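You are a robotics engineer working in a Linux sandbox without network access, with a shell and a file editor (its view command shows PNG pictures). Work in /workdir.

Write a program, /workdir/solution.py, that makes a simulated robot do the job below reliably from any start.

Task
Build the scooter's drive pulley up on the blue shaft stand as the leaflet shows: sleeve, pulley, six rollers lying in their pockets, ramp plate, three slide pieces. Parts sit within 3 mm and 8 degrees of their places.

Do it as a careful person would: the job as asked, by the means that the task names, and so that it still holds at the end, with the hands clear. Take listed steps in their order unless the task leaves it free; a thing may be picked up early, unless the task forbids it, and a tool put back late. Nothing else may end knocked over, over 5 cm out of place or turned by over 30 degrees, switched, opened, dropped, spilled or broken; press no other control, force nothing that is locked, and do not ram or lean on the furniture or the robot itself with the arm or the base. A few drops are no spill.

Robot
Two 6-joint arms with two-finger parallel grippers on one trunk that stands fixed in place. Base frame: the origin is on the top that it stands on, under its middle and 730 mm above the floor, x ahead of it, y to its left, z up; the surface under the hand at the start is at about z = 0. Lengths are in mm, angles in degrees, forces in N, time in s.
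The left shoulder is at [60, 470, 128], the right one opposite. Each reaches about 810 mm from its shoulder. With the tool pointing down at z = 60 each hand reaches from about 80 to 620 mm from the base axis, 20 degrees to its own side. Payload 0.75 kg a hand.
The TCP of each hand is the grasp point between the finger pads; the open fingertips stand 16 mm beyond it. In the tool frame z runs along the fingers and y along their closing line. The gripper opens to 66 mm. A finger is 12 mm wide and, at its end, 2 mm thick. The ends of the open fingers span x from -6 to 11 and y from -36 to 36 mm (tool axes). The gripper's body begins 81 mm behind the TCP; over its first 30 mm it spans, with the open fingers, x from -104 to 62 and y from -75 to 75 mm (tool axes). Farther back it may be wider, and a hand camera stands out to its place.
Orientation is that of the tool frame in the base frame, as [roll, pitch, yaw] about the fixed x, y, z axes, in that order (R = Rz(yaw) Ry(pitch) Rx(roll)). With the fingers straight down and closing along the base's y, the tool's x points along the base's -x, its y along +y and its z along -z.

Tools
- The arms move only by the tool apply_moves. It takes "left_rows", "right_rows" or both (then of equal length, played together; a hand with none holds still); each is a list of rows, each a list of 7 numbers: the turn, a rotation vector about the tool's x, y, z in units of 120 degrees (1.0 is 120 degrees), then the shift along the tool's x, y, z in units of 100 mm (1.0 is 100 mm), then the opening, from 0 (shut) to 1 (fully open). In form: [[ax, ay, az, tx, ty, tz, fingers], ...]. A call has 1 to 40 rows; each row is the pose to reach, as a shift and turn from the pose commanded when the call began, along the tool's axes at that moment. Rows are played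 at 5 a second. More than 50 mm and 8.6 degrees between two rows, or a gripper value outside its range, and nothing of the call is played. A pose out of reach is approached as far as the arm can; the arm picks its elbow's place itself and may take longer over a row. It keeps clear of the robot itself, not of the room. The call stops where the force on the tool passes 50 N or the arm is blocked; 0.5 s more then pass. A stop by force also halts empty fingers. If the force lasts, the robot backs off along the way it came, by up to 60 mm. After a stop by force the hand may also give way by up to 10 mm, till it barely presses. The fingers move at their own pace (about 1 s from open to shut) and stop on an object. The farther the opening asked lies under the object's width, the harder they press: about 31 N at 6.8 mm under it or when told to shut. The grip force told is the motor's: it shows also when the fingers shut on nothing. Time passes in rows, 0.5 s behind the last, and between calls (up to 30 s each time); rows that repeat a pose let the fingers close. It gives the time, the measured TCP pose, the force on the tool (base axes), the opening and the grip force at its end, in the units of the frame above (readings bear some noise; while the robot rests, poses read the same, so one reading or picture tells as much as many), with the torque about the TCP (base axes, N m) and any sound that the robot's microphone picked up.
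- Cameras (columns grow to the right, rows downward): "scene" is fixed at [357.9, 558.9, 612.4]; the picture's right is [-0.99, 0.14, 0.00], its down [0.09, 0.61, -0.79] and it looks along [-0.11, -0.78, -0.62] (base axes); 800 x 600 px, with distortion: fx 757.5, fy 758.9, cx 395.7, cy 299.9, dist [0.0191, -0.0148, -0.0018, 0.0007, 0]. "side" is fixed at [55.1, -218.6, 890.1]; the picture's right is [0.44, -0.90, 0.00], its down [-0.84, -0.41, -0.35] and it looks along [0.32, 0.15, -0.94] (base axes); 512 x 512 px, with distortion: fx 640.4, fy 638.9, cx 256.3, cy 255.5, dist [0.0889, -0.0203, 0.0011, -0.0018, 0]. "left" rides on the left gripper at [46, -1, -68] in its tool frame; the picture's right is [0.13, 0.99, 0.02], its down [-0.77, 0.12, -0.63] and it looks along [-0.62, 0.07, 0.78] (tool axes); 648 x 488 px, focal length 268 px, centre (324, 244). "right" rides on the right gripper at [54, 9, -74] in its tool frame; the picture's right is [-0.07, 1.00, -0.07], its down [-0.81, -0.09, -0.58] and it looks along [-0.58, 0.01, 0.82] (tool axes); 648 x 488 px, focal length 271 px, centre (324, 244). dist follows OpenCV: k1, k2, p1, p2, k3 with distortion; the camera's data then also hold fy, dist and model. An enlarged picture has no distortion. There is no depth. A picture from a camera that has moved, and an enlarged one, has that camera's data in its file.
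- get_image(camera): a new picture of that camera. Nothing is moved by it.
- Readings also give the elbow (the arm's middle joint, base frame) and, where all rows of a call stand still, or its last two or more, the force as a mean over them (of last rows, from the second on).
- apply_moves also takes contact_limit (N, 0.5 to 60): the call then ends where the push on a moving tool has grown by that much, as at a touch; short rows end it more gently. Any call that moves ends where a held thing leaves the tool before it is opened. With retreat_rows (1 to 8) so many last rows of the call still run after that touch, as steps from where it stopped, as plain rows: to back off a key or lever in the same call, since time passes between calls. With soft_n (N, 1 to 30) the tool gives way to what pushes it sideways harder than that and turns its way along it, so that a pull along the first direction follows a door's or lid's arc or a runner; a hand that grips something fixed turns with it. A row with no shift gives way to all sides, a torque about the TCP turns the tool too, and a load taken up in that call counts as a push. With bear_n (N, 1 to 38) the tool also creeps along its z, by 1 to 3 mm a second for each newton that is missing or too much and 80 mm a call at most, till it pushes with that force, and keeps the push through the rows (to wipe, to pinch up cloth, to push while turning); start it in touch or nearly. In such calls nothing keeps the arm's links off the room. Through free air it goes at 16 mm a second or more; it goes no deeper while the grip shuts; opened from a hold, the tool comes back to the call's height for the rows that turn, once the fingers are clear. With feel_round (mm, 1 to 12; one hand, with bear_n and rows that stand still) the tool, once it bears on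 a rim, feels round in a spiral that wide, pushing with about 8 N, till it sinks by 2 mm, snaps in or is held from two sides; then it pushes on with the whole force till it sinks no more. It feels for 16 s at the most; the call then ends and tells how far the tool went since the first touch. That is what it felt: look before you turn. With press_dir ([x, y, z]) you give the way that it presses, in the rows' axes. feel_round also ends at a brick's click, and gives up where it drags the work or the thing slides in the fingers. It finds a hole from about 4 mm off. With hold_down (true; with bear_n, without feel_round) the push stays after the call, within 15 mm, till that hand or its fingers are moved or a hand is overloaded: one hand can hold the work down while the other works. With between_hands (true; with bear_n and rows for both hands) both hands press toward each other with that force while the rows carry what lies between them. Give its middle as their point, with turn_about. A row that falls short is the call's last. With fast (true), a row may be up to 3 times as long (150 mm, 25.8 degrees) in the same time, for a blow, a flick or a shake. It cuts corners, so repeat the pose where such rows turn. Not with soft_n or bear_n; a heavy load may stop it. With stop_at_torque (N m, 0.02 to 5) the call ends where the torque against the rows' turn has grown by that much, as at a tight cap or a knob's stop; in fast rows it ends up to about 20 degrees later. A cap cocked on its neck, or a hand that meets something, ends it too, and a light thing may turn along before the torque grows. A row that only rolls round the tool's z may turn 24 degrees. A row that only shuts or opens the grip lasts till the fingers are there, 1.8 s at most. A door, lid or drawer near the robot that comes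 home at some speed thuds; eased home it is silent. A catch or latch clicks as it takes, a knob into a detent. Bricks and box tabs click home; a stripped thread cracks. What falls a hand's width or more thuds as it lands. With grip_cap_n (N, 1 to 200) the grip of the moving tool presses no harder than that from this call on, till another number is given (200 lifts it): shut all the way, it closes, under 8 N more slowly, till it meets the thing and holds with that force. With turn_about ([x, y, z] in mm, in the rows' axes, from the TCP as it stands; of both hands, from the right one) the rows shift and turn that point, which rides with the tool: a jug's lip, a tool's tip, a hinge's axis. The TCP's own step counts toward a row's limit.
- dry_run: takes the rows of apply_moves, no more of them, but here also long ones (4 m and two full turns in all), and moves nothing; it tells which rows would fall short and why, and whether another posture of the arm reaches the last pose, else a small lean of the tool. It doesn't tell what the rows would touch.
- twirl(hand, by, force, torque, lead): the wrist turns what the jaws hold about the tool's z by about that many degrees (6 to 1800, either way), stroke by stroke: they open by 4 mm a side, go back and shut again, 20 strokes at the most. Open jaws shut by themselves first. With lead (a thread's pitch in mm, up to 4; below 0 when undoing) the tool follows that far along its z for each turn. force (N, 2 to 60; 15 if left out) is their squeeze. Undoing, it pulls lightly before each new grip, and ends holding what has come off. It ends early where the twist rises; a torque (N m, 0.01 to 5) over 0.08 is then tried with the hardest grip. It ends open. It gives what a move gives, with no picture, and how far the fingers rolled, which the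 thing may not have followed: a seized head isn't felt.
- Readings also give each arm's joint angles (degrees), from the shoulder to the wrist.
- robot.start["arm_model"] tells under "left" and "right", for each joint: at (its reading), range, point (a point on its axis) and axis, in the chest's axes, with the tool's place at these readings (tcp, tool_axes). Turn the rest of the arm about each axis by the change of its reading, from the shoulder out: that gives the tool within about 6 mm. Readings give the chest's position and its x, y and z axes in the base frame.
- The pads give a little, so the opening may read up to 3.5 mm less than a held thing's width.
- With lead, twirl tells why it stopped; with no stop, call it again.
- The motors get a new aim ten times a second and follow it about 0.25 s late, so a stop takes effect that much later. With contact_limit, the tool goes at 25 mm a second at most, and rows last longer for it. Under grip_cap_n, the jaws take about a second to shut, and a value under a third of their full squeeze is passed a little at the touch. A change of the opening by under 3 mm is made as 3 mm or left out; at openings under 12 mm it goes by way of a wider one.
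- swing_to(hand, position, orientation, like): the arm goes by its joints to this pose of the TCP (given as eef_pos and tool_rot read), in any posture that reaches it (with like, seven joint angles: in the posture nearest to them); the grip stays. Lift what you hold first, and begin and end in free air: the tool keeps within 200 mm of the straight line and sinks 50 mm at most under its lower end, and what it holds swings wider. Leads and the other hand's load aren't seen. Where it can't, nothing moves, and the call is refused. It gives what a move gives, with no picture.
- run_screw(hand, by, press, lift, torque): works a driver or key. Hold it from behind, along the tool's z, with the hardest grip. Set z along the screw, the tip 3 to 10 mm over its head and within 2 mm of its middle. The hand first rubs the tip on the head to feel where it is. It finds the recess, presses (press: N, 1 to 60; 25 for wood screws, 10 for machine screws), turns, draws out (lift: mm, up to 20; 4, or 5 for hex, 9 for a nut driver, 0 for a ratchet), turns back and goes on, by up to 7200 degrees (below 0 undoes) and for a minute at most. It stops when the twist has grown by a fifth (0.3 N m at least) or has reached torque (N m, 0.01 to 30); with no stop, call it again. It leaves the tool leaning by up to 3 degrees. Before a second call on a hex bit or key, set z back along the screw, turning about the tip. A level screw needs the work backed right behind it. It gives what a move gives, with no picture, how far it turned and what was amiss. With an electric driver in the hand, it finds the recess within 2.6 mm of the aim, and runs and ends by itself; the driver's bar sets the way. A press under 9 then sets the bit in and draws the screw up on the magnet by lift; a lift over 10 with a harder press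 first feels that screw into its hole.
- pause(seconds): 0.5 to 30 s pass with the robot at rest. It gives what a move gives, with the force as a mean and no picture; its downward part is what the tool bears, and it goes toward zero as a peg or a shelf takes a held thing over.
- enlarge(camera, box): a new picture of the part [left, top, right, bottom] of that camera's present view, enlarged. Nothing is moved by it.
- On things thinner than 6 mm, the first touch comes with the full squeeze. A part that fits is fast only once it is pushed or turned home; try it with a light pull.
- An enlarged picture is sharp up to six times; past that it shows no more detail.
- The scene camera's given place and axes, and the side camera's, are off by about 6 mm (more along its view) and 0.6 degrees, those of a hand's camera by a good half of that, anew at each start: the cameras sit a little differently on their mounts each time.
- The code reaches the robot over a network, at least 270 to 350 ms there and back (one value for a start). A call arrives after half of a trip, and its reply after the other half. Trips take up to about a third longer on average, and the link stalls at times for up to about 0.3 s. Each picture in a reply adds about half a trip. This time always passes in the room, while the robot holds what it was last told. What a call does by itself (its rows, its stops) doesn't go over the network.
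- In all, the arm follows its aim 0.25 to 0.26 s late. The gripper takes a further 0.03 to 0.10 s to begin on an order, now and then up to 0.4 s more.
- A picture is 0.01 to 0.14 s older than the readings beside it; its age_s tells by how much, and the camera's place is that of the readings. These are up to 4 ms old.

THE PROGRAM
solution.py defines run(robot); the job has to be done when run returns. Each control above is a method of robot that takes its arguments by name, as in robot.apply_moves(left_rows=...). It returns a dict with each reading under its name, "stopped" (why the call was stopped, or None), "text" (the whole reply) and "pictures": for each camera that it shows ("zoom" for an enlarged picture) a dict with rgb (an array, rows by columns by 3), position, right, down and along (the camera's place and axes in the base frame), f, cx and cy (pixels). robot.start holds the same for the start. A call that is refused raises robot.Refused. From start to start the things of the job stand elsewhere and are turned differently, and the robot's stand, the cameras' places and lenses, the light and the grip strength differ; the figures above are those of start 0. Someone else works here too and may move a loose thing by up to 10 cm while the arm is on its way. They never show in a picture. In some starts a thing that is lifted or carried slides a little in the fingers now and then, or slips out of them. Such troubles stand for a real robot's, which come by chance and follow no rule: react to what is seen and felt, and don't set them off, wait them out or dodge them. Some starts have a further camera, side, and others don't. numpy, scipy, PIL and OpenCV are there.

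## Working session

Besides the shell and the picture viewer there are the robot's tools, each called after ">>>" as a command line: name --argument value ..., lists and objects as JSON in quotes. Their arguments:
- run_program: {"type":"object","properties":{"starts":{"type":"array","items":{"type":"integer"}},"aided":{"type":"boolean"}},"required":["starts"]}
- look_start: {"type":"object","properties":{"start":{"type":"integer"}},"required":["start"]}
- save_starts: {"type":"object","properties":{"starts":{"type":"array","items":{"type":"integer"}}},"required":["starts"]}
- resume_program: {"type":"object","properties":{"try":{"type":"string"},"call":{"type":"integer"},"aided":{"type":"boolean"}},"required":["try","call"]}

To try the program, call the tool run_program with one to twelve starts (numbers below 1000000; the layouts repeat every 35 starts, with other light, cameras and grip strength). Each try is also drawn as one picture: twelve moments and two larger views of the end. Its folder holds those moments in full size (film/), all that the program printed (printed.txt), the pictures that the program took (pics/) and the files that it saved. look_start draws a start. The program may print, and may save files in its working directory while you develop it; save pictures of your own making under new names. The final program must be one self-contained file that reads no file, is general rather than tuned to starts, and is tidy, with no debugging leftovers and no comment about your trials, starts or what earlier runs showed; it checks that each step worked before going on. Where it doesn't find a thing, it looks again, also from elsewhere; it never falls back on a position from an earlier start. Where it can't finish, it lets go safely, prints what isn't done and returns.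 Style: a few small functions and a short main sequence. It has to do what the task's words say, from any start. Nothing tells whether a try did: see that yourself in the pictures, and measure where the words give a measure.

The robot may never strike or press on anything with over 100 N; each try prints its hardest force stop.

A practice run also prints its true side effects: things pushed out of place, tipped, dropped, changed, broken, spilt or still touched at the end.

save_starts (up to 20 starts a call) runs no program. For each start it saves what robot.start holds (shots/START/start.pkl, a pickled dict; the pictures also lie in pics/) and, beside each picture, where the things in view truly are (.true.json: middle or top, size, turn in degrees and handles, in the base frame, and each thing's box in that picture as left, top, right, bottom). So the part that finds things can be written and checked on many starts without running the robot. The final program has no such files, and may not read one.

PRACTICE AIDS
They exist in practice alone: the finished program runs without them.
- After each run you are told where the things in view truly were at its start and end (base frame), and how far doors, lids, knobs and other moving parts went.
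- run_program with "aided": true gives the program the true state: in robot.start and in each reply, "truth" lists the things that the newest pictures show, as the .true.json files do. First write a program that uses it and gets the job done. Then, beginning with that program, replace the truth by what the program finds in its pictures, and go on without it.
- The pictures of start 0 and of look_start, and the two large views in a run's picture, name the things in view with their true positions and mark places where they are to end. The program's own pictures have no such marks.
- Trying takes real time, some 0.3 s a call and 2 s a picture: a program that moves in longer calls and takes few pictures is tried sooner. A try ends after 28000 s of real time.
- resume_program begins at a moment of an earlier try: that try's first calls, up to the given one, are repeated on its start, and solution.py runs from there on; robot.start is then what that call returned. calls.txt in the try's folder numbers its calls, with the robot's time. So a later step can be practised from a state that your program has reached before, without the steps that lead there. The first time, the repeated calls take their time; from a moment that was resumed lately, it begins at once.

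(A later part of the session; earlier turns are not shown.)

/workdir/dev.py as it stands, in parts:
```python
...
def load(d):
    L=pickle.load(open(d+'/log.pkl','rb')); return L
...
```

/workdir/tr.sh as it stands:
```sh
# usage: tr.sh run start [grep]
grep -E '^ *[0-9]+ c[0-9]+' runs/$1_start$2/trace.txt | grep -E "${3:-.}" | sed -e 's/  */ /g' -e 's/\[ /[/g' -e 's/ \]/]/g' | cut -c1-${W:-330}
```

>>> run_program --starts '[0,3,4,5,6,7,8,22]' --aided true

```text
start 0: the program ran to its end; ended at 1702 s after 544 calls; force stops 0; side effects: vr plate is still touched; picture: runs/015_start0/film.png
truly, at the start (base frame, mm): blue shaft stand middle [301.0, -51.0, 39.0], turned -99.0 degrees; steel sleeve middle [423.0, -76.0, 26.0], turned 135.0 degrees; drive pulley middle [273.0, 101.0, 29.0], turned 112.0 degrees; gold ramp plate middle [377.0, -226.0, 14.0], turned 96.0 degrees; red roller middle [251.0, -168.0, 17.0], turned 172.0 degrees; red roller middle [252.0, -196.0, 17.0], turned 166.0 degrees; red roller middle [437.0, 38.0, 17.0], turned 47.0 degrees; red roller middle [216.0, -151.0, 17.0], turned 159.0 degrees; red roller middle [189.0, -193.0, 17.0], turned 157.0 degrees; red roller middle [379.0, -141.0, 17.0], turned -61.0 degrees; black slide piece middle [416.0, -132.0, 19.0], turned 161.0 degrees; black slide piece middle [245.0, -240.0, 19.0], turned 98.0 degrees; black slide piece middle [153.0, -263.0, 19.0], turned 65.0 degrees; pulley parts board middle [304.0, -66.0, 10.0], turned -98.0 degrees; pulley leaflet middle [578.0, -59.0, 133.0], turned -94.0 degrees
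truly, at the end (base frame, mm): blue shaft stand middle [302.0, -50.0, 39.0], turned -99.0 degrees; steel sleeve middle [302.0, -50.0, 37.0], turned -38.0 degrees; drive pulley middle [303.0, -50.0, 41.0], turned -126.0 degrees; gold ramp plate middle [307.0, -50.0, 95.0], turned 104.0 degrees; red roller middle [326.0, -66.0, 41.0], turned -34.0 degrees; red roller middle [301.0, -78.0, 41.0], turned 85.0 degrees; red roller middle [329.0, -40.0, 41.0], turned 16.0 degrees; red roller middle [277.0, -63.0, 41.0], turned 23.0 degrees; red roller middle [306.0, -22.0, 41.0], turned 79.0 degrees; red roller middle [281.0, -34.0, 41.0], turned 142.0 degrees; black slide piece middle [276.0, -80.0, 90.0], turned -130.0 degrees; black slide piece middle [297.0, -11.0, 90.0], turned 104.0 degrees; black slide piece middle [346.0, -60.0, 90.0], turned -16.0 degrees; pulley parts board middle [304.0, -66.0, 10.0], turned -98.0 degrees; pulley leaflet middle [578.0, -59.0, 133.0], turned -94.0 degrees
slide pieces: it is no longer where it was
elf.side + '_rows': rows})
  File "solution.py", line 1389, in f
    if _S['t']>LIMIT: raise RuntimeError('time limit')
                      ^^^^^^^^^^^^^^^^^^^^^^^^^^^^^^^^
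RuntimeError: time limit

start 3: the program ran to its end; ended at 1703 s after 372 calls; force stops 0; side effects: none; picture: runs/015_start3/film.png
truly, at the start (base frame, mm): blue shaft stand middle [252.0, -15.0, 32.0], turned -90.0 degrees; steel sleeve middle [354.0, 90.0, 19.0], turned -62.0 degrees; drive pulley middle [197.0, 160.0, 22.0], turned 135.0 degrees; gold ramp plate middle [386.0, -36.0, 8.0], turned -84.0 degrees; red roller middle [231.0, -96.0, 11.0], turned 5.0 degrees; red roller middle [251.0, -125.0, 11.0], turned 18.0 degrees; red roller middle [238.0, -184.0, 11.0], turned -1.0 degrees; red roller middle [176.0, -109.0, 11.0], turned 8.0 degrees; red roller middle [178.0, -148.0, 11.0], turned 5.0 degrees; red roller middle [182.0, -195.0, 11.0], turned 5.0 degrees; black slide piece middle [403.0, -174.0, 12.0], turned -39.0 degrees; black slide piece middle [422.0, -189.0, 5.0], turned 93.0 degrees; black slide piece middle [325.0, 210.0, 12.0], turned 109.0 degrees; pulley leaflet middle [542.0, 45.0, 127.0], turned -85.0 degrees; pulley parts board middle [260.0, 10.0, 3.0], turned -85.0 degrees
truly, at the end (base frame, mm): blue shaft stand middle [252.0, -15.0, 32.0], turned -90.0 degrees; steel sleeve middle [410.0, 63.0, 5.0], turned 33.0 degrees; drive pulley middle [197.0, 160.0, 22.0], turned 135.0 degrees; gold ramp plate middle [386.0, -36.0, 8.0], turned -84.0 degrees; red roller middle [231.0, -96.0, 11.0], turned 4.0 degrees; red roller middle [251.0, -125.0, 11.0], turned 18.0 degrees; red roller middle [238.0, -184.0, 11.0], turned 1.0 degrees; red roller middle [176.0, -109.0, 11.0], turned 8.0 degrees; red roller middle [178.0, -148.0, 11.0], turned 4.0 degrees; red roller middle [182.0, -195.0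, 11.0], turned 4.0 degrees; black slide piece middle [403.0, -174.0, 12.0], turned -39.0 degrees; black slide piece middle [422.0, -189.0, 5.0], turned 93.0 degrees; black slide piece middle [325.0, 210.0, 12.0], turned 109.0 degrees; pulley parts board middle [260.0, 10.0, 3.0], turned -85.0 degrees; pulley leaflet middle [546.0, 44.0, 127.0], turned -84.0 degrees
sleeve: a move was stopped
sleeve: it is no longer where it was
sleeve: it is no longer where it was
sleeve: it is no longer where it was
sleeve: it is no longer where it was
sleeve: it is no longer where it was
sleeve: it is no longer where it was
sleeve: it is no longer where it was
sleeve: it is no longer where it was
sleeve: it is no longer where it was
elf.side + '_rows': rows})
  File "solution.py", line 1389, in f
    if _S['t']>LIMIT: raise RuntimeError('time limit')
                      ^^^^^^^^^^^^^^^^^^^^^^^^^^^^^^^^
RuntimeError: time limit

start 4: the program ran to its end; ended at 1704 s after 517 calls; force stops 0; side effects: none; picture: runs/015_start4/film.png
truly, at the start (base frame, mm): blue shaft stand middle [265.0, 10.0, 34.0], turned -93.0 degrees; steel sleeve middle [409.0, 145.0, 20.0], turned -17.0 degrees; drive pulley middle [228.0, 178.0, 24.0], turned -38.0 degrees; gold ramp plate middle [412.0, -110.0, 9.0], turned -69.0 degrees; red roller middle [250.0, -69.0, 13.0], turned -19.0 degrees; red roller middle [252.0, -133.0, 13.0], turned 2.0 degrees; red roller middle [252.0, -171.0, 13.0], turned -160.0 degrees; red roller middle [199.0, -65.0, 13.0], turned -12.0 degrees; red roller middle [194.0, -135.0, 13.0], turned 2.0 degrees; red roller middle [333.0, 208.0, 13.0], turned -24.0 degrees; black slide piece middle [169.0, -191.0, 14.0], turned 84.0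 degrees; black slide piece middle [400.0, 2.0, 14.0], turned 138.0 degrees; black slide piece middle [329.0, 246.0, 14.0], turned -155.0 degrees; pulley parts board middle [286.0, 22.0, 5.0], turned -88.0 degrees; pulley leaflet middle [568.0, 30.0, 128.0], turned -88.0 degrees
truly, at the end (base frame, mm): blue shaft stand middle [265.0, 10.0, 34.0], turned -93.0 degrees; steel sleeve middle [265.0, 10.0, 32.0], turned -13.0 degrees; drive pulley middle [265.0, 9.0, 36.0], turned 109.0 degrees; gold ramp plate middle [265.0, 10.0, 55.0], turned 109.0 degrees; red roller middle [287.0, -8.0, 36.0], turned 137.0 degrees; red roller middle [260.0, -17.0, 36.0], turned -98.0 degrees; red roller middle [238.0, 0.0, 36.0], turned 21.0 degrees; red roller middle [270.0, 38.0, 36.0], turned 82.0 degrees; red roller middle [291.0, 18.0, 36.0], turned 21.0 degrees; red roller middle [244.0, 28.0, 36.0], turned 140.0 degrees; black slide piece middle [252.0, 47.0, 51.0], turned 109.0 degrees; black slide piece middle [239.0, -20.0, 51.0], turned -130.0 degrees; black slide piece middle [304.0, 2.0, 51.0], turned -11.0 degrees; pulley parts board middle [286.0, 22.0, 5.0], turned -88.0 degrees; pulley leaflet middle [568.0, 30.0, 128.0], turned -88.0 degrees; red checked napkin middle [148.0, -665.0, 20.0], its own corners [[4.0, -679.0, 13.0], [132.0, -746.0, -4.0], [277.0, -724.0, -4.0], [212.0, -547.0, -4.0]], 27% lying open
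slide pieces: it is no longer where it was
ramp plate: it is no longer where it was
~~~~~~~~^^^^^^^^^^^^^^^^^^
  File "solution.py", line 1389, in f
    if _S['t']>LIMIT: raise RuntimeError('time limit')
                      ^^^^^^^^^^^^^^^^^^^^^^^^^^^^^^^^
RuntimeError: time limit

start 5: the program ran to its end; ended at 1702 s after 543 calls; force stops 0; side effects: vr slide1 is still touched; picture: runs/015_start5/film.png
truly, at the start (base frame, mm): blue shaft stand middle [318.0, 0.0, 38.0], turned -86.0 degrees; steel sleeve middle [462.0, 44.0, 25.0], turned 24.0 degrees; drive pulley middle [333.0, 233.0, 29.0], turned 156.0 degrees; gold ramp plate middle [426.0, -193.0, 13.0], turned -40.0 degrees; red roller middle [291.0, -85.0, 16.0], turned 131.0 degrees; red roller middle [288.0, -134.0, 16.0], turned -4.0 degrees; red roller middle [284.0, -184.0, 17.0], turned -17.0 degrees; red roller middle [232.0, -81.0, 16.0], turned -4.0 degrees; red roller middle [225.0, -108.0, 16.0], turned 175.0 degrees; red roller middle [225.0, -180.0, 16.0], turned 0.0 degrees; black slide piece middle [386.0, 109.0, 18.0], turned -148.0 degrees; black slide piece middle [502.0, 129.0, 10.0], turned -117.0 degrees; black slide piece middle [434.0, 213.0, 18.0], turned -18.0 degrees; pulley parts board middle [337.0, 20.0, 9.0], turned -94.0 degrees; pulley leaflet middle [620.0, 2.0, 132.0], turned -94.0 degrees
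truly, at the end (base frame, mm): blue shaft stand middle [319.0, 0.0, 38.0], turned -86.0 degrees; steel sleeve middle [319.0, -1.0, 36.0], turned -87.0 degrees; drive pulley middle [319.0, 0.0, 40.0], turned -121.0 degrees; gold ramp plate middle [319.0, 0.0, 62.0], turned -119.0 degrees; red roller middle [294.0, -15.0, 40.0], turned -153.0 degrees; red roller middle [320.0, 28.0, 40.0], turned 90.0 degrees; red roller middle [295.0, 15.0, 40.0], turned -29.0 degrees; red roller middle [345.0, -15.0, 40.0], turned -32.0 degrees; red roller middle [318.0, -29.0, 40.0], turned 89.0 degrees; red roller middle [345.0, 13.0, 40.0], turned 30.0 degrees; black slide piece middle [386.0, 108.0, 18.0], turned -148.0 degrees; black slide piece middle [350.0, -23.0, 66.0], turned -39.0 degrees; black slide piece middle [298.0, -35.0, 56.0], turned -121.0 degrees; pulley parts board middle [338.0, 20.0, 9.0], turned -94.0 degrees; pulley leaflet middle [620.0, 2.0, 132.0], turned -94.0 degrees
rollers: it does not go in
slide pieces: its seat is out of reach
elf.side + '_rows': rows})
  File "solution.py", line 1389, in f
    if _S['t']>LIMIT: raise RuntimeError('time limit')
                      ^^^^^^^^^^^^^^^^^^^^^^^^^^^^^^^^
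RuntimeError: time limit

start 6: the program ran to its end; ended at 1702 s after 532 calls; force stops 0; side effects: the hand isn't clear of vr slide2; picture: runs/015_start6/film.png
truly, at the start (base frame, mm): blue shaft stand middle [323.0, 96.0, 31.0], turned 54.0 degrees; steel sleeve middle [420.0, 19.0, 18.0], turned 154.0 degrees; drive pulley middle [249.0, 250.0, 22.0], turned 142.0 degrees; gold ramp plate middle [371.0, -110.0, 7.0], turned 126.0 degrees; red roller middle [299.0, -55.0, 10.0], turned -1.0 degrees; red roller middle [293.0, -118.0, 10.0], turned 3.0 degrees; red roller middle [300.0, -169.0, 10.0], turned 177.0 degrees; red roller middle [243.0, -54.0, 10.0], turned -1.0 degrees; red roller middle [240.0, -82.0, 10.0], turned 4.0 degrees; red roller middle [241.0, -139.0, 10.0], turned 9.0 degrees; black slide piece middle [494.0, 53.0, 4.0], turned 42.0 degrees; black slide piece middle [493.0, 213.0, 4.0], turned -28.0 degrees; black slide piece middle [458.0, -120.0, 11.0], turned 169.0 degrees; pulley parts board middle [339.0, 48.0, 2.0], turned -91.0 degrees; pulley leaflet middle [621.0, 43.0, 126.0], turned -91.0 degrees
truly, at the end (base frame, mm): blue shaft stand middle [324.0, 96.0, 31.0], turned 55.0 degrees; steel sleeve middle [324.0, 96.0, 29.0], turned 158.0 degrees; drive pulley middle [324.0, 97.0, 33.0], turned 9.0 degrees; gold ramp plate middle [324.0, 97.0, 52.0], turned -110.0 degrees; red roller middle [299.0, 106.0, 33.0], turned 158.0 degrees; red roller middle [303.0, 80.0, 33.0], turned -140.0 degrees; red roller middle [320.0, 124.0, 33.0], turned 100.0 degrees; red roller middle [329.0, 70.0, 33.0], turned -82.0 degrees; red roller middle [349.0, 87.0, 33.0], turned -22.0 degrees; red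 roller middle [345.0, 114.0, 33.0], turned 37.0 degrees; black slide piece middle [494.0, 53.0, 4.0], turned 42.0 degrees; black slide piece middle [493.0, 213.0, 4.0], turned -28.0 degrees; black slide piece middle [311.0, 60.0, 47.0], turned -110.0 degrees; pulley parts board middle [339.0, 48.0, 2.0], turned -91.0 degrees; pulley leaflet middle [621.0, 43.0, 126.0], turned -91.0 degrees
rollers: it does not go in
rollers: the fingers missed it
elf.side + '_rows': rows})
  File "solution.py", line 1389, in f
    if _S['t']>LIMIT: raise RuntimeError('time limit')
                      ^^^^^^^^^^^^^^^^^^^^^^^^^^^^^^^^
RuntimeError: time limit

start 7: the program ran to its end; ended at 1701 s after 527 calls; force stops 0; side effects: vr slide0 is still touched; picture: runs/015_start7/film.png
truly, at the start (base frame, mm): blue shaft stand middle [292.0, 38.0, 37.0], turned -85.0 degrees; steel sleeve middle [456.0, 143.0, 24.0], turned -28.0 degrees; drive pulley middle [294.0, 192.0, 27.0], turned 3.0 degrees; gold ramp plate middle [428.0, -63.0, 13.0], turned 116.0 degrees; red roller middle [315.0, -48.0, 16.0], turned 15.0 degrees; red roller middle [318.0, -112.0, 16.0], turned 2.0 degrees; red roller middle [312.0, -178.0, 16.0], turned -1.0 degrees; red roller middle [424.0, 96.0, 16.0], turned -53.0 degrees; red roller middle [275.0, -98.0, 16.0], turned -163.0 degrees; red roller middle [263.0, -160.0, 16.0], turned 2.0 degrees; black slide piece middle [458.0, 203.0, 18.0], turned 29.0 degrees; black slide piece middle [260.0, -67.0, 18.0], turned 91.0 degrees; black slide piece middle [389.0, 257.0, 18.0], turned -30.0 degrees; pulley parts board middle [351.0, 39.0, 9.0], turned -88.0 degrees; pulley leaflet middle [626.0, 32.0, 132.0], turned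 -88.0 degrees
truly, at the end (base frame, mm): blue shaft stand middle [292.0, 37.0, 37.0], turned -85.0 degrees; steel sleeve middle [292.0, 37.0, 35.0], turned -15.0 degrees; drive pulley middle [292.0, 37.0, 40.0], turned 105.0 degrees; gold ramp plate middle [292.0, 38.0, 58.0], turned -134.0 degrees; red roller middle [273.0, 56.0, 42.0], turned 155.0 degrees; red roller middle [311.0, 18.0, 38.0], turned -50.0 degrees; red roller middle [266.0, 30.0, 42.0], turned -171.0 degrees; red roller middle [318.0, 44.0, 38.0], turned 24.0 degrees; red roller middle [299.0, 64.0, 40.0], turned 82.0 degrees; red roller middle [286.0, 11.0, 39.0], turned -117.0 degrees; black slide piece middle [331.0, 30.0, 68.0], turned -6.0 degrees; black slide piece middle [260.0, -67.0, 18.0], turned 91.0 degrees; black slide piece middle [266.0, 9.0, 54.0], turned -134.0 degrees; pulley parts board middle [351.0, 39.0, 9.0], turned -88.0 degrees; pulley leaflet middle [626.0, 32.0, 132.0], turned -88.0 degrees; red checked napkin middle [212.0, -648.0, 24.0], its own corners [[68.0, -661.0, 16.0], [197.0, -729.0, 0.0], [341.0, -706.0, 0.0], [277.0, -529.0, 0.0]], 27% lying open
slide pieces: it is no longer where it was
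slide pieces: it is no longer where it was
slide pieces: it is no longer where it was
slide pieces: it does not go in
elf.side + '_rows': rows})
  File "solution.py", line 1389, in f
    if _S['t']>LIMIT: raise RuntimeError('time limit')
                      ^^^^^^^^^^^^^^^^^^^^^^^^^^^^^^^^
RuntimeError: time limit

start 8: the program ran to its end; ended at 959 s after 285 calls; force stops 0; side effects: none; picture: runs/015_start8/film.png
truly, at the start (base frame, mm): blue shaft stand middle [340.0, 47.0, 30.0], turned -91.0 degrees; steel sleeve middle [376.0, 277.0, 17.0], turned -166.0 degrees; drive pulley middle [273.0, 219.0, 21.0], turned 77.0 degrees; gold ramp plate middle [417.0, -125.0, 7.0], turned 68.0 degrees; red roller middle [312.0, -36.0, 10.0], turned -163.0 degrees; red roller middle [314.0, -66.0, 10.0], turned 17.0 degrees; red roller middle [321.0, -129.0, 10.0], turned 1.0 degrees; red roller middle [261.0, -25.0, 10.0], turned 1.0 degrees; red roller middle [260.0, -76.0, 10.0], turned -2.0 degrees; red roller middle [268.0, -151.0, 10.0], turned 168.0 degrees; black slide piece middle [492.0, 174.0, 4.0], turned 11.0 degrees; black slide piece middle [352.0, 240.0, 11.0], turned -108.0 degrees; black slide piece middle [347.0, 141.0, 11.0], turned -5.0 degrees; pulley parts board middle [339.0, 70.0, 2.0], turned -85.0 degrees; pulley leaflet middle [624.0, 80.0, 126.0], turned -85.0 degrees
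truly, at the end (base frame, mm): blue shaft stand middle [340.0, 46.0, 30.0], turned -91.0 degrees; steel sleeve middle [340.0, 46.0, 29.0], turned 179.0 degrees; drive pulley middle [339.0, 46.0, 32.0], turned 119.0 degrees; gold ramp plate middle [417.0, -126.0, 7.0], turned 68.0 degrees; red roller middle [312.0, -36.0, 10.0], turned -170.0 degrees; red roller middle [154.0, -27.0, 2.0], turned -91.0 degrees; red roller middle [339.0, 19.0, 32.0], turned -92.0 degrees; red roller middle [340.0, 74.0, 32.0], turned 89.0 degrees; red roller middle [364.0, 59.0, 32.0], turned 30.0 degrees; red roller middle [315.0, 32.0, 32.0], turned -151.0 degrees; black slide piece middle [492.0, 174.0, 4.0], turned 11.0 degrees; black slide piece middle [352.0, 240.0, 11.0], turned -108.0 degrees; black slide piece middle [347.0, 141.0, 11.0], turned -5.0 degrees; pulley parts board middle [339.0, 70.0, 2.0], turned -85.0 degrees; pulley leaflet middle [624.0, 80.0, 126.0], turned -85.0 degrees
Stopped: row 1 steps farther than a row can; nothing moved
Not done: rollers, ramp plate, slide pieces

start 22: the program ran to its end; ended at 1700 s after 454 calls; force stops 0; side effects: none; picture: runs/015_start22/film.png
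truly, at the start (base frame, mm): blue shaft stand middle [320.0, 57.0, 37.0], turned -78.0 degrees; steel sleeve middle [418.0, 262.0, 23.0], turned 68.0 degrees; drive pulley middle [285.0, 210.0, 27.0], turned -41.0 degrees; gold ramp plate middle [403.0, -135.0, 12.0], turned 62.0 degrees; red roller middle [297.0, -45.0, 15.0], turned -4.0 degrees; red roller middle [291.0, -112.0, 15.0], turned 173.0 degrees; red roller middle [291.0, -148.0, 15.0], turned 175.0 degrees; red roller middle [250.0, -48.0, 15.0], turned -179.0 degrees; red roller middle [252.0, -100.0, 15.0], turned -8.0 degrees; red roller middle [233.0, -141.0, 15.0], turned 3.0 degrees; black slide piece middle [511.0, 164.0, 7.0], turned 81.0 degrees; black slide piece middle [454.0, -64.0, 17.0], turned -45.0 degrees; black slide piece middle [366.0, 207.0, 17.0], turned -15.0 degrees; pulley parts board middle [335.0, 45.0, 7.0], turned -92.0 degrees; pulley leaflet middle [624.0, 95.0, 130.0], turned -91.0 degrees
truly, at the end (base frame, mm): blue shaft stand middle [321.0, 57.0, 37.0], turned -78.0 degrees; steel sleeve middle [321.0, 57.0, 35.0], turned -125.0 degrees; drive pulley middle [321.0, 56.0, 39.0], turned -120.0 degrees; gold ramp plate middle [320.0, 57.0, 59.0], turned -1.0 degrees; red roller middle [346.0, 71.0, 39.0], turned 30.0 degrees; red roller middle [346.0, 41.0, 39.0], turned -32.0 degrees; red roller middle [296.0, 70.0, 39.0], turned 148.0 degrees; red roller middle [320.0, 85.0, 39.0], turned 89.0 degrees; red roller middle [321.0, 28.0, 39.0], turned -93.0 degrees; red roller middle [294.0, 42.0, 39.0], turned 30.0 degrees; black slide piece middle [511.0, 164.0, 7.0], turned 81.0 degrees; black slide piece middle [300.0, 22.0, 54.0], turned -120.0 degrees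; black slide piece middle [362.0, 56.0, 54.0], turned -1.0 degrees; pulley parts board middle [335.0, 45.0, 7.0], turned -92.0 degrees; pulley leaflet middle [624.0, 95.0, 130.0], turned -91.0 degrees; red checked napkin middle [159.0, -633.0, 22.0], its own corners [[14.0, -639.0, 15.0], [138.0, -713.0, -2.0], [284.0, -699.0, -2.0], [229.0, -518.0, -2.0]], 27% lying open
slide pieces: it is no longer where it was
slide pieces: it is no longer where it was
slide pieces: it is no longer where it was
^^^^^^^^^^^^^^^^^^^^^^^^^^
  File "solution.py", line 1389, in f
    if _S['t']>LIMIT: raise RuntimeError('time limit')
                      ^^^^^^^^^^^^^^^^^^^^^^^^^^^^^^^^
RuntimeError: time limit
```

```bash
cd /workdir; sh tr.sh 015 3 | sed -n '5,32p' | cut -c1-190; echo; sh tr.sh 015 8 | tail -7 | cut -c1-160; grep -A30 Traceback runs/015_start8/trace.txt | grep File | tail -5; python3 - <<'E'
import pickle,numpy as np
np.set_printoptions(suppress=True,precision=1)
C=pickle.load(open('runs/015_start8/calls.pkl','rb'))
for n,st,R,A in C[-8:]: print(st[-2:],R['right_eef_pos'],R['right_joint angles'],A[1][0],R['left_eef_pos'],R['left_joint angles'],A[0][0])
E
```

```text
 246 c53 p21 locate Stand [242.6 -15. 33.5] yaw -156.4 tilt 0.4 score 0.69 moved [-0.3 1. -0.2] 
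 246 c53 p21 locate Stand [242.3 -15. 33.3] yaw -164.5 tilt 0.8 score 0.77 moved [-0.2 0. -0.2] 
 246 c53 p21 locate Sleeve [241.7 -16. 34.] yaw -48.0 tilt 0.5 score 0.05 moved [-1.2 -0. 4.1] 
 246 c53 p21 empty_seats sleeve 1 
 259 c57 p23 locate Sleeve [348. 84.8 18.6] yaw 92.4 tilt 0.1 score 0.85 moved [0.6 -3. 0.1] 
 259 c57 p23 locate Sleeve [348. 84.8 18.6] yaw 91.2 tilt 0.1 score 0.85 moved [-0. -0. 0.] 
 259 c57 p23 plan left final=True cost 0.0=0.0+0.0 w 23 open 35 lean 0,0 
 277 c60 p24 locate Sleeve [348.1 86.3 18.5] yaw 8.0 tilt 0.7 score 0.76 moved [0.1 1.5 -0.1] 
 279 c61 p24 slide_to [-0.4 -0.5 0.9 -0.1 0.3 0.2] 
 281 c62 p24 slide_to [1.5 0.6 -0.9 0.1 -0.1 0.] 
 283 c63 p24 slide_to [-0. -0.3 -0.7 0.1 -0.1 0.] 
 285 c64 p24 grip 0.0 -> 21.8 
 291 c66 p25 STOPPED stopped in row 11 (left hand): the held thing left the tool; the commanded pose is now the measured one
 291 c66 p25 TROUBLE fit_in a move was stopped
 292 c67 p25 TROUBLE slide_to it has slipped out of the fingers
 297 c70 p26 locate Stand [243. -15.6 33.9] yaw -27.6 tilt 0.5 score 0.90 moved [0.2 0.4 0.2] 
 297 c70 p26 locate Stand [243.1 -15.6 34.] yaw -24.0 tilt 0.6 score 0.90 moved [0. -0. 0.2] 
 304 c72 p27 locate Stand [243.1 -15.5 33.9] yaw -143.5 tilt 0.5 score 0.84 moved [-0.1 0.2 -0.1] 
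 304 c72 p27 locate Stand [243.2 -15.6 33.8] yaw -143.3 tilt 0.6 score 0.85 moved [0. -0.1 -0.1] 
 304 c72 p27 locate Sleeve [244.4 -15. 21.4] yaw 48.6 tilt 0.1 score 0.07 moved [1.1 0.7 -8.8] 
 304 c72 p27 empty_seats sleeve 1 
 371 c91 p36 survey Pul [192. 160. 17.] 0.81; Pla [377. -43. 2.] 0.66; Rol [175. -197. 13.] 0.96; Rol [230. -185. 12.] 0.95; Rol [240. -127. 5.] 0.91; Rol [163. -106. 13.] 0.87; Rol [171. -1
 420 c96 p38 locate Sleeve [404.6 -177.8 16.3] yaw -45.1 tilt 89.6 score 0.19 moved [6.6 -6.8 -2.6] 
 420 c96 p38 locate Sleeve [404.9 -177.9 19.4] yaw -38.4 tilt 118.7 score 0.27 moved [6.9 -6.9 6.3] (8s)
 420 c96 p38 locate Sleeve [405.1 -177.9 19.6] yaw -40.2 tilt 117.0 score 0.28 moved [0.2 0. 0.2] 
 420 c96 p38 TROUBLE inspect it is no longer where it was
 442 c100 p39 locate Stand [243.8 -16.5 34.3] yaw -92.9 tilt 0.2 score 0.90 moved [0.5 -0.7 0.3] 
 442 c100 p39 locate Stand [243.7 -16.5 34.4] yaw -91.9 tilt 0.2 score 0.92 moved [-0. -0. 0.1] 

 929 c270 p78 slide_to [-0.2 -0.2 -1. -0.1 -0.2 0.4] 
 931 c271 p78 slide_to [0.7 -0.4 0.3 -0.1 -0.2 0.1] 
 933 c272 p78 slide_to [0.5 1. 3.1 0.1 -0.1 -0.] 
 935 c274 p78 grip 26.4 -> 26.4 
 943 c279 p80 locate Roller [150.3 -28.5 3.1] yaw 179.5 tilt 92.0 score 0.82 moved [-1.8 3.4 -6.2] 
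 943 c279 p80 locate Roller [150.3 -28.5 2.7] yaw 179.5 tilt 92.1 score 0.82 moved [-0. 0. -0.4] 
 943 c279 p80 plan left final=True cost 1.0=0.0+1.0 w 14 open 26 lean 2,0 Traceback (most recent call last):
  File "<stdin>", line 4, in <module>
KeyError: 'right_eef_pos'
```

```bash
cd /workdir && wc -l src/*.py t/dbg.py && cat mk.sh tr.sh ed.py && cat src/a_base.py src/b_shapes.py
```

```text
   83 src/a_base.py
  246 src/b_shapes.py
  145 src/c_vision.py
   68 src/d_find.py
  138 src/e_arm.py
  102 src/f_bench.py
  129 src/g_calib.py
   93 src/h_plan.py
  212 src/i_handle.py
  160 src/j_job.py
   68 t/dbg.py
 1444 total
cd /workdir; cat src/[a-y]_*.py $1 > solution.py; python3 -c "import ast;ast.parse(open('solution.py').read())"; wc -l solution.py; date
# usage: tr.sh run start [grep]
grep -E '^ *[0-9]+ c[0-9]+' runs/$1_start$2/trace.txt | grep -E "${3:-.}" | sed -e 's/  */ /g' -e 's/\[ /[/g' -e 's/ \]/]/g' | cut -c1-${W:-330}
import glob
def rep(a,b,count=1):
    hits=[f for f in glob.glob('/workdir/src/*.py')+['/workdir/t/dbg.py'] if a in open(f).read()]
    assert len(hits)==1,(hits,a)
    s=open(hits[0]).read(); assert s.count(a)==count,(s.count(a),a); open(hits[0],'w').write(s.replace(a,b))
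def fn(name,new):
    """replace a whole top-level function/class or a method (name starts with spaces)"""
    import re
    ind=name[:len(name)-len(name.lstrip())]; pat=re.compile(r'^'+ind+r'(?:def|class) '+name.strip()+r'[(:].*?(?=^\s{0,%d}\S|\Z)'%len(ind) if 0 else r'^'+ind+r'(?:def|class) '+name.strip()+r'[(:][^\n]*\n(?:\n*'+ind+r' +[^\n]*\n)*',re.M)
    hits=[f for f in glob.glob('/workdir/src/*.py') if pat.search(open(f).read())]
    assert len(hits)==1,(hits,name)
    s=open(hits[0]).read(); assert len(pat.findall(s))==1; new=new.strip('\n')
    s=pat.sub(lambda m:new+'\n' if new else '',s)
    if not new: s=s.replace('\n\n\n\n\n','\n\n\n').replace('\n\n\n    def','\n\n    def')
    open(hits[0],'w').write(s.rstrip('\n')+'\n')
"""Builds the scooter's drive pulley on the blue shaft stand.

The parts are found by fitting edge models to the hand cameras' pictures. The same fits
calibrate the soft arms, tell how a part sits in the fingers, and check each step.
Lengths are in mm, angles in degrees; poses are 4x4 matrices in the base frame.
"""
import collections
import contextlib
import copy
import functools
import itertools

import cv2
import numpy as np
from scipy.optimize import least_squares
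from scipy.spatial.transform import Rotation

X, Y, Z = np.eye(3)
TIP = np.array([2.3, 0, 16.8])    # the middle between the fingertips, in the tool frame
OPEN = 66                         # the fingers' full opening
BOARD = 8                         # how far the board's top is over the table
STAND_OFF = 48                    # from how far back a hand looks at what it is about to take


class Trouble(Exception):
    """A step did not work out."""


# ---------------------------------------------------------------- poses

def pose(at=(0, 0, 0), turn=(0, 0, 0)):
    """The pose at a point, turned by a rotation vector or a rotation matrix."""
    T = np.eye(4)
    T[:3, :3] = turn if np.ndim(turn) == 2 else cv2.Rodrigues(np.radians(np.array(turn, float)))[0]
    T[:3, 3] = at
    return T


def inverse(T):
    return pose(-T[:3, :3].T @ T[:3, 3], T[:3, :3].T)


def apply(T, points):
    return np.asarray(points) @ T[:3, :3].T + T[:3, 3]


def nudged(T, shift=(0, 0, 0), turn=(0, 0, 0)):
    """T shifted, and turned about its own origin, in the outer axes."""
    return pose(T[:3, 3] + shift, pose(turn=turn)[:3, :3] @ T[:3, :3])


def gap(A, B):
    """The shift and turn (six numbers) that nudge A onto B."""
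    return np.r_[B[:3, 3] - A[:3, 3], Rotation.from_matrix(B[:3, :3] @ A[:3, :3].T).as_rotvec(degrees=True)]


def length(v):
    return np.linalg.norm(v, axis=-1)


def unit(v):
    return v / (length(v)[..., None] + 1e-12)


def heading(v):
    return np.degrees(np.arctan2(v[1], v[0]))


def angle(a, b):
    return np.degrees(np.arccos(np.clip(unit(a) @ unit(b), -1, 1)))


def swing(a, b):
    """The shortest turn from direction a to direction b."""
    return unit(np.cross(a, b) + 1e-9 * X) * angle(a, b)


def grid(*axes):
    return np.array(list(itertools.product(*axes)), float)


def span(reach, step):
    return np.arange(-reach, reach + step / 2, step)


# ---------------------------------------------------------------- shapes of the parts

def ring(r, z, count=48, start=0, end=360):
    """A circle or arc about the z axis, as short edge pieces."""
    a = np.radians(np.linspace(start, end, count + 1))
    p = np.c_[r * np.cos(a), r * np.sin(a), np.full(count + 1, z)]
    return np.stack([p[:-1], p[1:]], 1)


def line(*corners, count=4):
    """Straight edges from corner to corner, as short edge pieces."""
    p = np.array([np.linspace(a, b, count + 2) for a, b in zip(corners, corners[1:])])
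    p = (p[:, 1:] + p[:, :-1]) / 2
    return np.stack([p[:, :-1], p[:, 1:]], 2).reshape(-1, 2, 3)


def mirrored(*edges):
    return np.vstack([*edges, np.vstack(edges) * [1, -1, 1]])


def around(count, first, *edges):
    return np.vstack([apply(pose(turn=Z * (first + 360 * k / count)), np.vstack(edges)) for k in range(count)])


def sector(p, count=1, first=0):
    """Radius, distance from the nearest of some evenly spread spokes, and height of points."""
    r, pitch = np.hypot(p[..., 0], p[..., 1]), 2 * np.pi / count
    a = (np.arctan2(p[..., 1], p[..., 0]) - np.radians(first) + pitch / 2) % pitch - pitch / 2
    return r, abs(r * np.sin(a)), p[..., 2]


class Shape:
    """Edges and solid of a part in its own frame, at nominal size."""
    scale = 1.0        # all parts share one size factor, which the calibration measures
    small = False      # its size in a picture says little about its distance
    cylinders = ()     # radius, bottom and top of round walls, whose outlines depend on the view
    period = 0         # the part looks the same after this turn about z; 0 if round
    two_ended = False  # it also looks the same upside down
    rests = (Z,)       # what points up when it lies on the bench, the usual way first
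    grips = ()         # closing axis, width, middle, and how far past it the fingertips may go; the best first

    def tint(red, green, blue):
        """A mix of the colours that is higher on the part than on wood."""
        return -np.log(np.maximum(red - 0.7 * blue, 0) + 8)

    @classmethod
    def turned(cls, T, turn):
        """A pose turned about the part's centre, in the part's axes."""
        centre = Z * cls.height * cls.scale / 2
        return T @ pose(centre, turn) @ pose(-centre)

    @classmethod
    def alike(cls, T):
        """The poses in which the part looks as it does at T."""
        ends = [T, cls.turned(T, X * 180)][:1 + cls.two_ended]
        return [end @ pose(turn=Z * yaw) for end in ends for yaw in range(0, 360, cls.period or 15)]

    @classmethod
    def lying(cls, spot, rests=None, step=15):
        """The part in all the ways in which it can rest over a spot."""
        parts = []
        for up in rests or cls.rests:
            turn = (cls.period or 1) if abs(up[2]) == 1 else 180 if cls.two_ended else 360
            for yaw in np.arange(0, turn, step):
                T = pose(turn=Z * yaw) @ pose(turn=swing(up, Z)) @ pose(-Z * cls.height * cls.scale / 2)
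                parts.append(Part(cls, nudged(T, spot - Z * Part(cls, T).outline()[:, 2].min())))
        return parts


class Stand(Shape):
    radius, height = 62, 64
    edges = np.vstack([ring(62, 0.5), ring(61, 9.7, 72), ring(7, 61.5, 24), ring(4.5, 64, 24)])
    cylinders = [(7, 30, 61)]

    def solid(p):
        r, _, z = sector(p)
        return (z > 0) & ((r < 61.8) & (z < 9) | (r < 6.9) & (z < np.minimum(64, 68.4 - r)))

    def tint(red, green, blue):
        return np.log((blue + 8) / (np.maximum(red, green) + 8))


class Sleeve(Shape):
    radius, height, small, two_ended, rests = 12, 36, True, True, (Z, X)
    edges = np.vstack([ring(r, 18 + end * z, 28) for r, z in ((12, 17), (11, 18), (8.3, 18), (7.3, 17))
                       for end in (1, -1)])
    rim = np.vstack([ring(12, 34.85, 24), ring(7.5, 35.2, 24)])
    cylinders = [(12, 1, 35)]
    grips = [(Y, 24, 26 * Z, [6])]

    def solid(p):
        r, _, z = sector(p)
        return (abs(z - 18) < np.minimum(17.9, 19.1 - abs(r - 9.65))) & (r > 7.35) & (r < 11.9)


class SleevedStand(Stand):
    edges = np.vstack([Stand.edges, Sleeve.edges + 10 * Z])
    cylinders = [(7, 46, 61), (12, 11, 45)]


class Pulley(Shape):
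    radius, height, period = 57.5, 44, 120
    rim = np.vstack([ring(52.8, 42.4, 72), ring(50.25, 42.15, 72)])
    edges = np.vstack([rim, ring(57.25, 12.15), ring(12.2, 34.8, 24), ring(17.7, 34.5, 24),
                       around(3, 0, mirrored(line([42, 1.8, 26], [42, 1.8, 44], [50, 1.8, 44], count=6))),
                       around(6, 30, mirrored(line([20, 9.8, 22.7], [46, 9.8, 22.7])))])
    cylinders = [(53, 12.3, 42.7)]
    grips = [(Y, 37.2, 28 * Z, [8])]

    def solid(p):
        (r, off_pocket, z), off_rib = sector(p, 6, 30), sector(p, 3)[1]
        top = np.select([r < 12.35, r < 18.6, r > 57.5, r > 53, r > 50, (off_rib < 1.8) & (r > 42), off_pocket > 9],
                        [-1, 34.2, -1, 12, 42, 43.7, 21.7], np.interp(r, [33.5, 50], [13, 24.3]))
        return (z < top) & (z > np.interp(r, [18, 57.5], [0, 10]))


class Roller(Shape):
    radius, height, small, two_ended, rests = 9.75, 15, True, True, (X, Z)
    edges = np.vstack([ring(r, 7.5 + end * z, count) for r, z, count in ((9.3, 7.05, 36), (6.35, 7.7, 16), (3.2, 7.7, 12))
                       for end in (1, -1)])
    cylinders = [(9.8, 0.5, 14.5)]
    grips = [(Z, 15, 7.5 * Z, [3.5]), (Y, 19.5, 7.5 * Z, [5, 1.5])]

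    def solid(p):
        r, _, z = sector(p)
        return (r < 9.3) & (abs(z - 7.5) < 7.05)

    def tint(red, green, blue):
        return np.log((red + 8) / (green + 8))


class Plate(Shape):
    radius, height, period = 48.5, 13, 120
    edges = np.vstack([around(3, 0, ring(48.5, z, 20, 9, 111), line([47.9, 7.5, z], [36.6, 7.5, z], [36.6, -7.5, z],
                                                                 [47.9, -7.5, z], count=6)) for z in (0, 3)]
                      + [ring(7.35, 13, 20), ring(14, 13, 20), ring(15, 3, 20)])
    rim = np.vstack([ring(48.5, 2), ring(7.35, 13, 16), ring(14.5, 12.5, 16)])
    cylinders = [(15, 3, 12)]
    grips = [(axis, 30, 8.5 * Z, [4, 2.5]) for axis in ring(1, 0, 4, 0, 60)[:, 0]]

    def solid(p):
        r, off_notch, z = sector(p, 3)
        return (z > 0) & (r > 7.35) & (r < 48.5) & (z < np.where(r < 15, 12.3, 3)) & ((r < 36.6) | (off_notch > 7.5))


def slotted_block(back, front, half, slot, bottom, top):
    """The edges of a slide piece's head or leg."""
    outline = [(back, 0), (back, half), (front, half), (front, slot), (0, slot), (0, 0)]
    return mirrored(*[line(*[(*c, z) for c in outline], count=4) for z in (bottom, top)],
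                    *[line((*c, bottom), (*c, top)) for c in outline[1:-1]])


class Slide(Shape):
    radius, height, small, period = 12.5, 23, True, 360
    rests = (Z, -Z, -X, unit(8 * X + Z), unit(8 * Y + Z), unit(Z - 8 * Y))
    edges = np.vstack([slotted_block(-7.3, 7.3, 9.75, 2.75, 13.15, 22.8),
                       slotted_block(-3.9, 7.15, 6.45, 2.9, 0.45, 13.15)])
    grips = [(Y, 20, 18.5 * Z - 1.5 * X, [4, 2.5, 0]), (X, 15, 18 * Z, [4.5, 1]), (Z, 23, 11.5 * Z + X, [3])]

    def solid(p):
        x, y, z = p[..., 0], abs(p[..., 1]), p[..., 2]
        block = np.where(z > 13.2, (abs(x) < 7.25) & (y < 9.7), (x > -3.85) & (x < 7.1) & (y < 6.4))
        return block & ((x < -0.05) | (y > 2.95)) & (z > 0.5) & (z < 22.75)

    def contour(edges, eye):
        """Its rounded edges as they show against the background, and a few of the inner ones, which barely show."""
        rays = edges.mean(1)[:, None] + unit(eye - edges.mean(1))[:, None] * span(24, 1.5)[:, None]
        aside = unit(np.cross(edges[:, 1] - edges[:, 0], eye - edges[:, 0]))[:, None]
        out = Slide.solid(rays - aside).any(1).astype(int) - Slide.solid(rays + aside).any(1)
        edges = edges + out[:, None, None] * aside * (0.65 - 0.42 * abs(aside).sum(2, keepdims=True))
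        return edges[(out != 0) | (np.arange(len(edges)) % 4 == 0)]


class Leaflet(Shape):
    """The leaning front of the leaflet's tent, from the middle of its lower edge."""
    scale, radius, height = 1.0, 2, 265
    edges = mirrored(line([0, 0, 0], [0, 210, 0], [135, 210, 265], count=25))

    def solid(p):
        return np.zeros(p.shape[:-1], bool)

    def distance(p):
        return np.max([p @ [-0.891, 0, 0.454], abs(p[..., 1]) - 210, p[..., 2] - 265], 0)


@functools.cache
def finger(width, margin=0):
    """Points on one finger in the tool frame, with a margin on all sides but the pad's."""
    return np.array([[x, width / 2 + y, TIP[2] - rise + margin * (rise == 0)]
                     for rise in (0, 3, 6, 10, 15, 20, 26, 33, 42, 55, 75)
                     for x in np.linspace(-2.6 - 0.36 * rise - margin, 7.2 + 0.33 * rise + margin, 4)
                     for y in (0.1 * rise, 2.3 + 0.44 * rise + margin)])


class Fingers(Leaflet):
    """The outline of the fully open fingers, in the tool frame."""
    edges = mirrored(line([13.7, 49, -15.2], [7.2, 35.1, 16.8], count=24),
                     line([7.2, 32.85, 16.8], [-2.6, 32.85, 16.8], [-14.15, 36.1, -15.2], count=16))


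class Part:
    """A shape at a pose."""

    def __init__(self, shape, T):
        self.shape, self.T = shape, T

    @property
    def centre(self):
        return apply(self.T, Z * self.shape.height * self.shape.scale / 2)

    def outline(self):
        return apply(self.T, np.vstack([np.zeros(3), self.shape.edges.mean(1)]) * self.shape.scale)

    def surroundings(self, margin):
        return (self.outline()[:, None] + margin * np.vstack([np.eye(3), -np.eye(3)])).reshape(-1, 3)

    def misfit(self, T):
        """How far, in mm and degrees, the part is from lying at a pose."""
        tilt = angle(self.T[:3, 2], T[:3, 2])
        if self.shape.period:
            tilt = min(length(gap(self.T, same)[3:]) for same in self.shape.alike(T))
        return length(self.centre - Part(self.shape, T).centre), min(tilt, 180 - tilt) if self.shape.two_ended else tilt

    def brought_to(self, T):
        """A fitted pose, less the spin that a round part's fit leaves open."""
        return T if self.shape.period else nudged(self.T, gap(self.T, T)[:3], swing(self.T[:3, 2], T[:3, 2]))

    def contains(self, points):
        return self.shape.solid(apply(inverse(self.T), points) / self.shape.scale)

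    def edges_seen_from(self, eye, others=()):
        """The edge pieces, in the part's frame, that neither the part itself nor others hide."""
        own = apply(inverse(self.T), eye) / self.shape.scale
        edges = [self.shape.edges]
        for r, bottom, top in self.shape.cylinders:
            spread = np.degrees(np.arccos(r / max(r, length(own[:2]))))
            for turn in (heading(own) - spread, heading(own) + spread):
                edges.append(around(1, turn, line([r, 0, bottom], [r, 0, top], count=10)))
        edges = np.vstack(edges) * self.shape.scale
        middles = apply(self.T, edges.mean(1))
        steps = np.r_[0.7:6:0.5, 6:min(75, 3 * self.shape.radius):1.2]
        rays = middles[:, None] + unit(eye - middles)[:, None] * steps[:, None]
        edges = edges[~np.any([part.contains(rays).any(1) for part in (self, *others)], 0)]
        return Slide.contour(edges / Shape.scale, own) * Shape.scale if self.shape is Slide else edges
```

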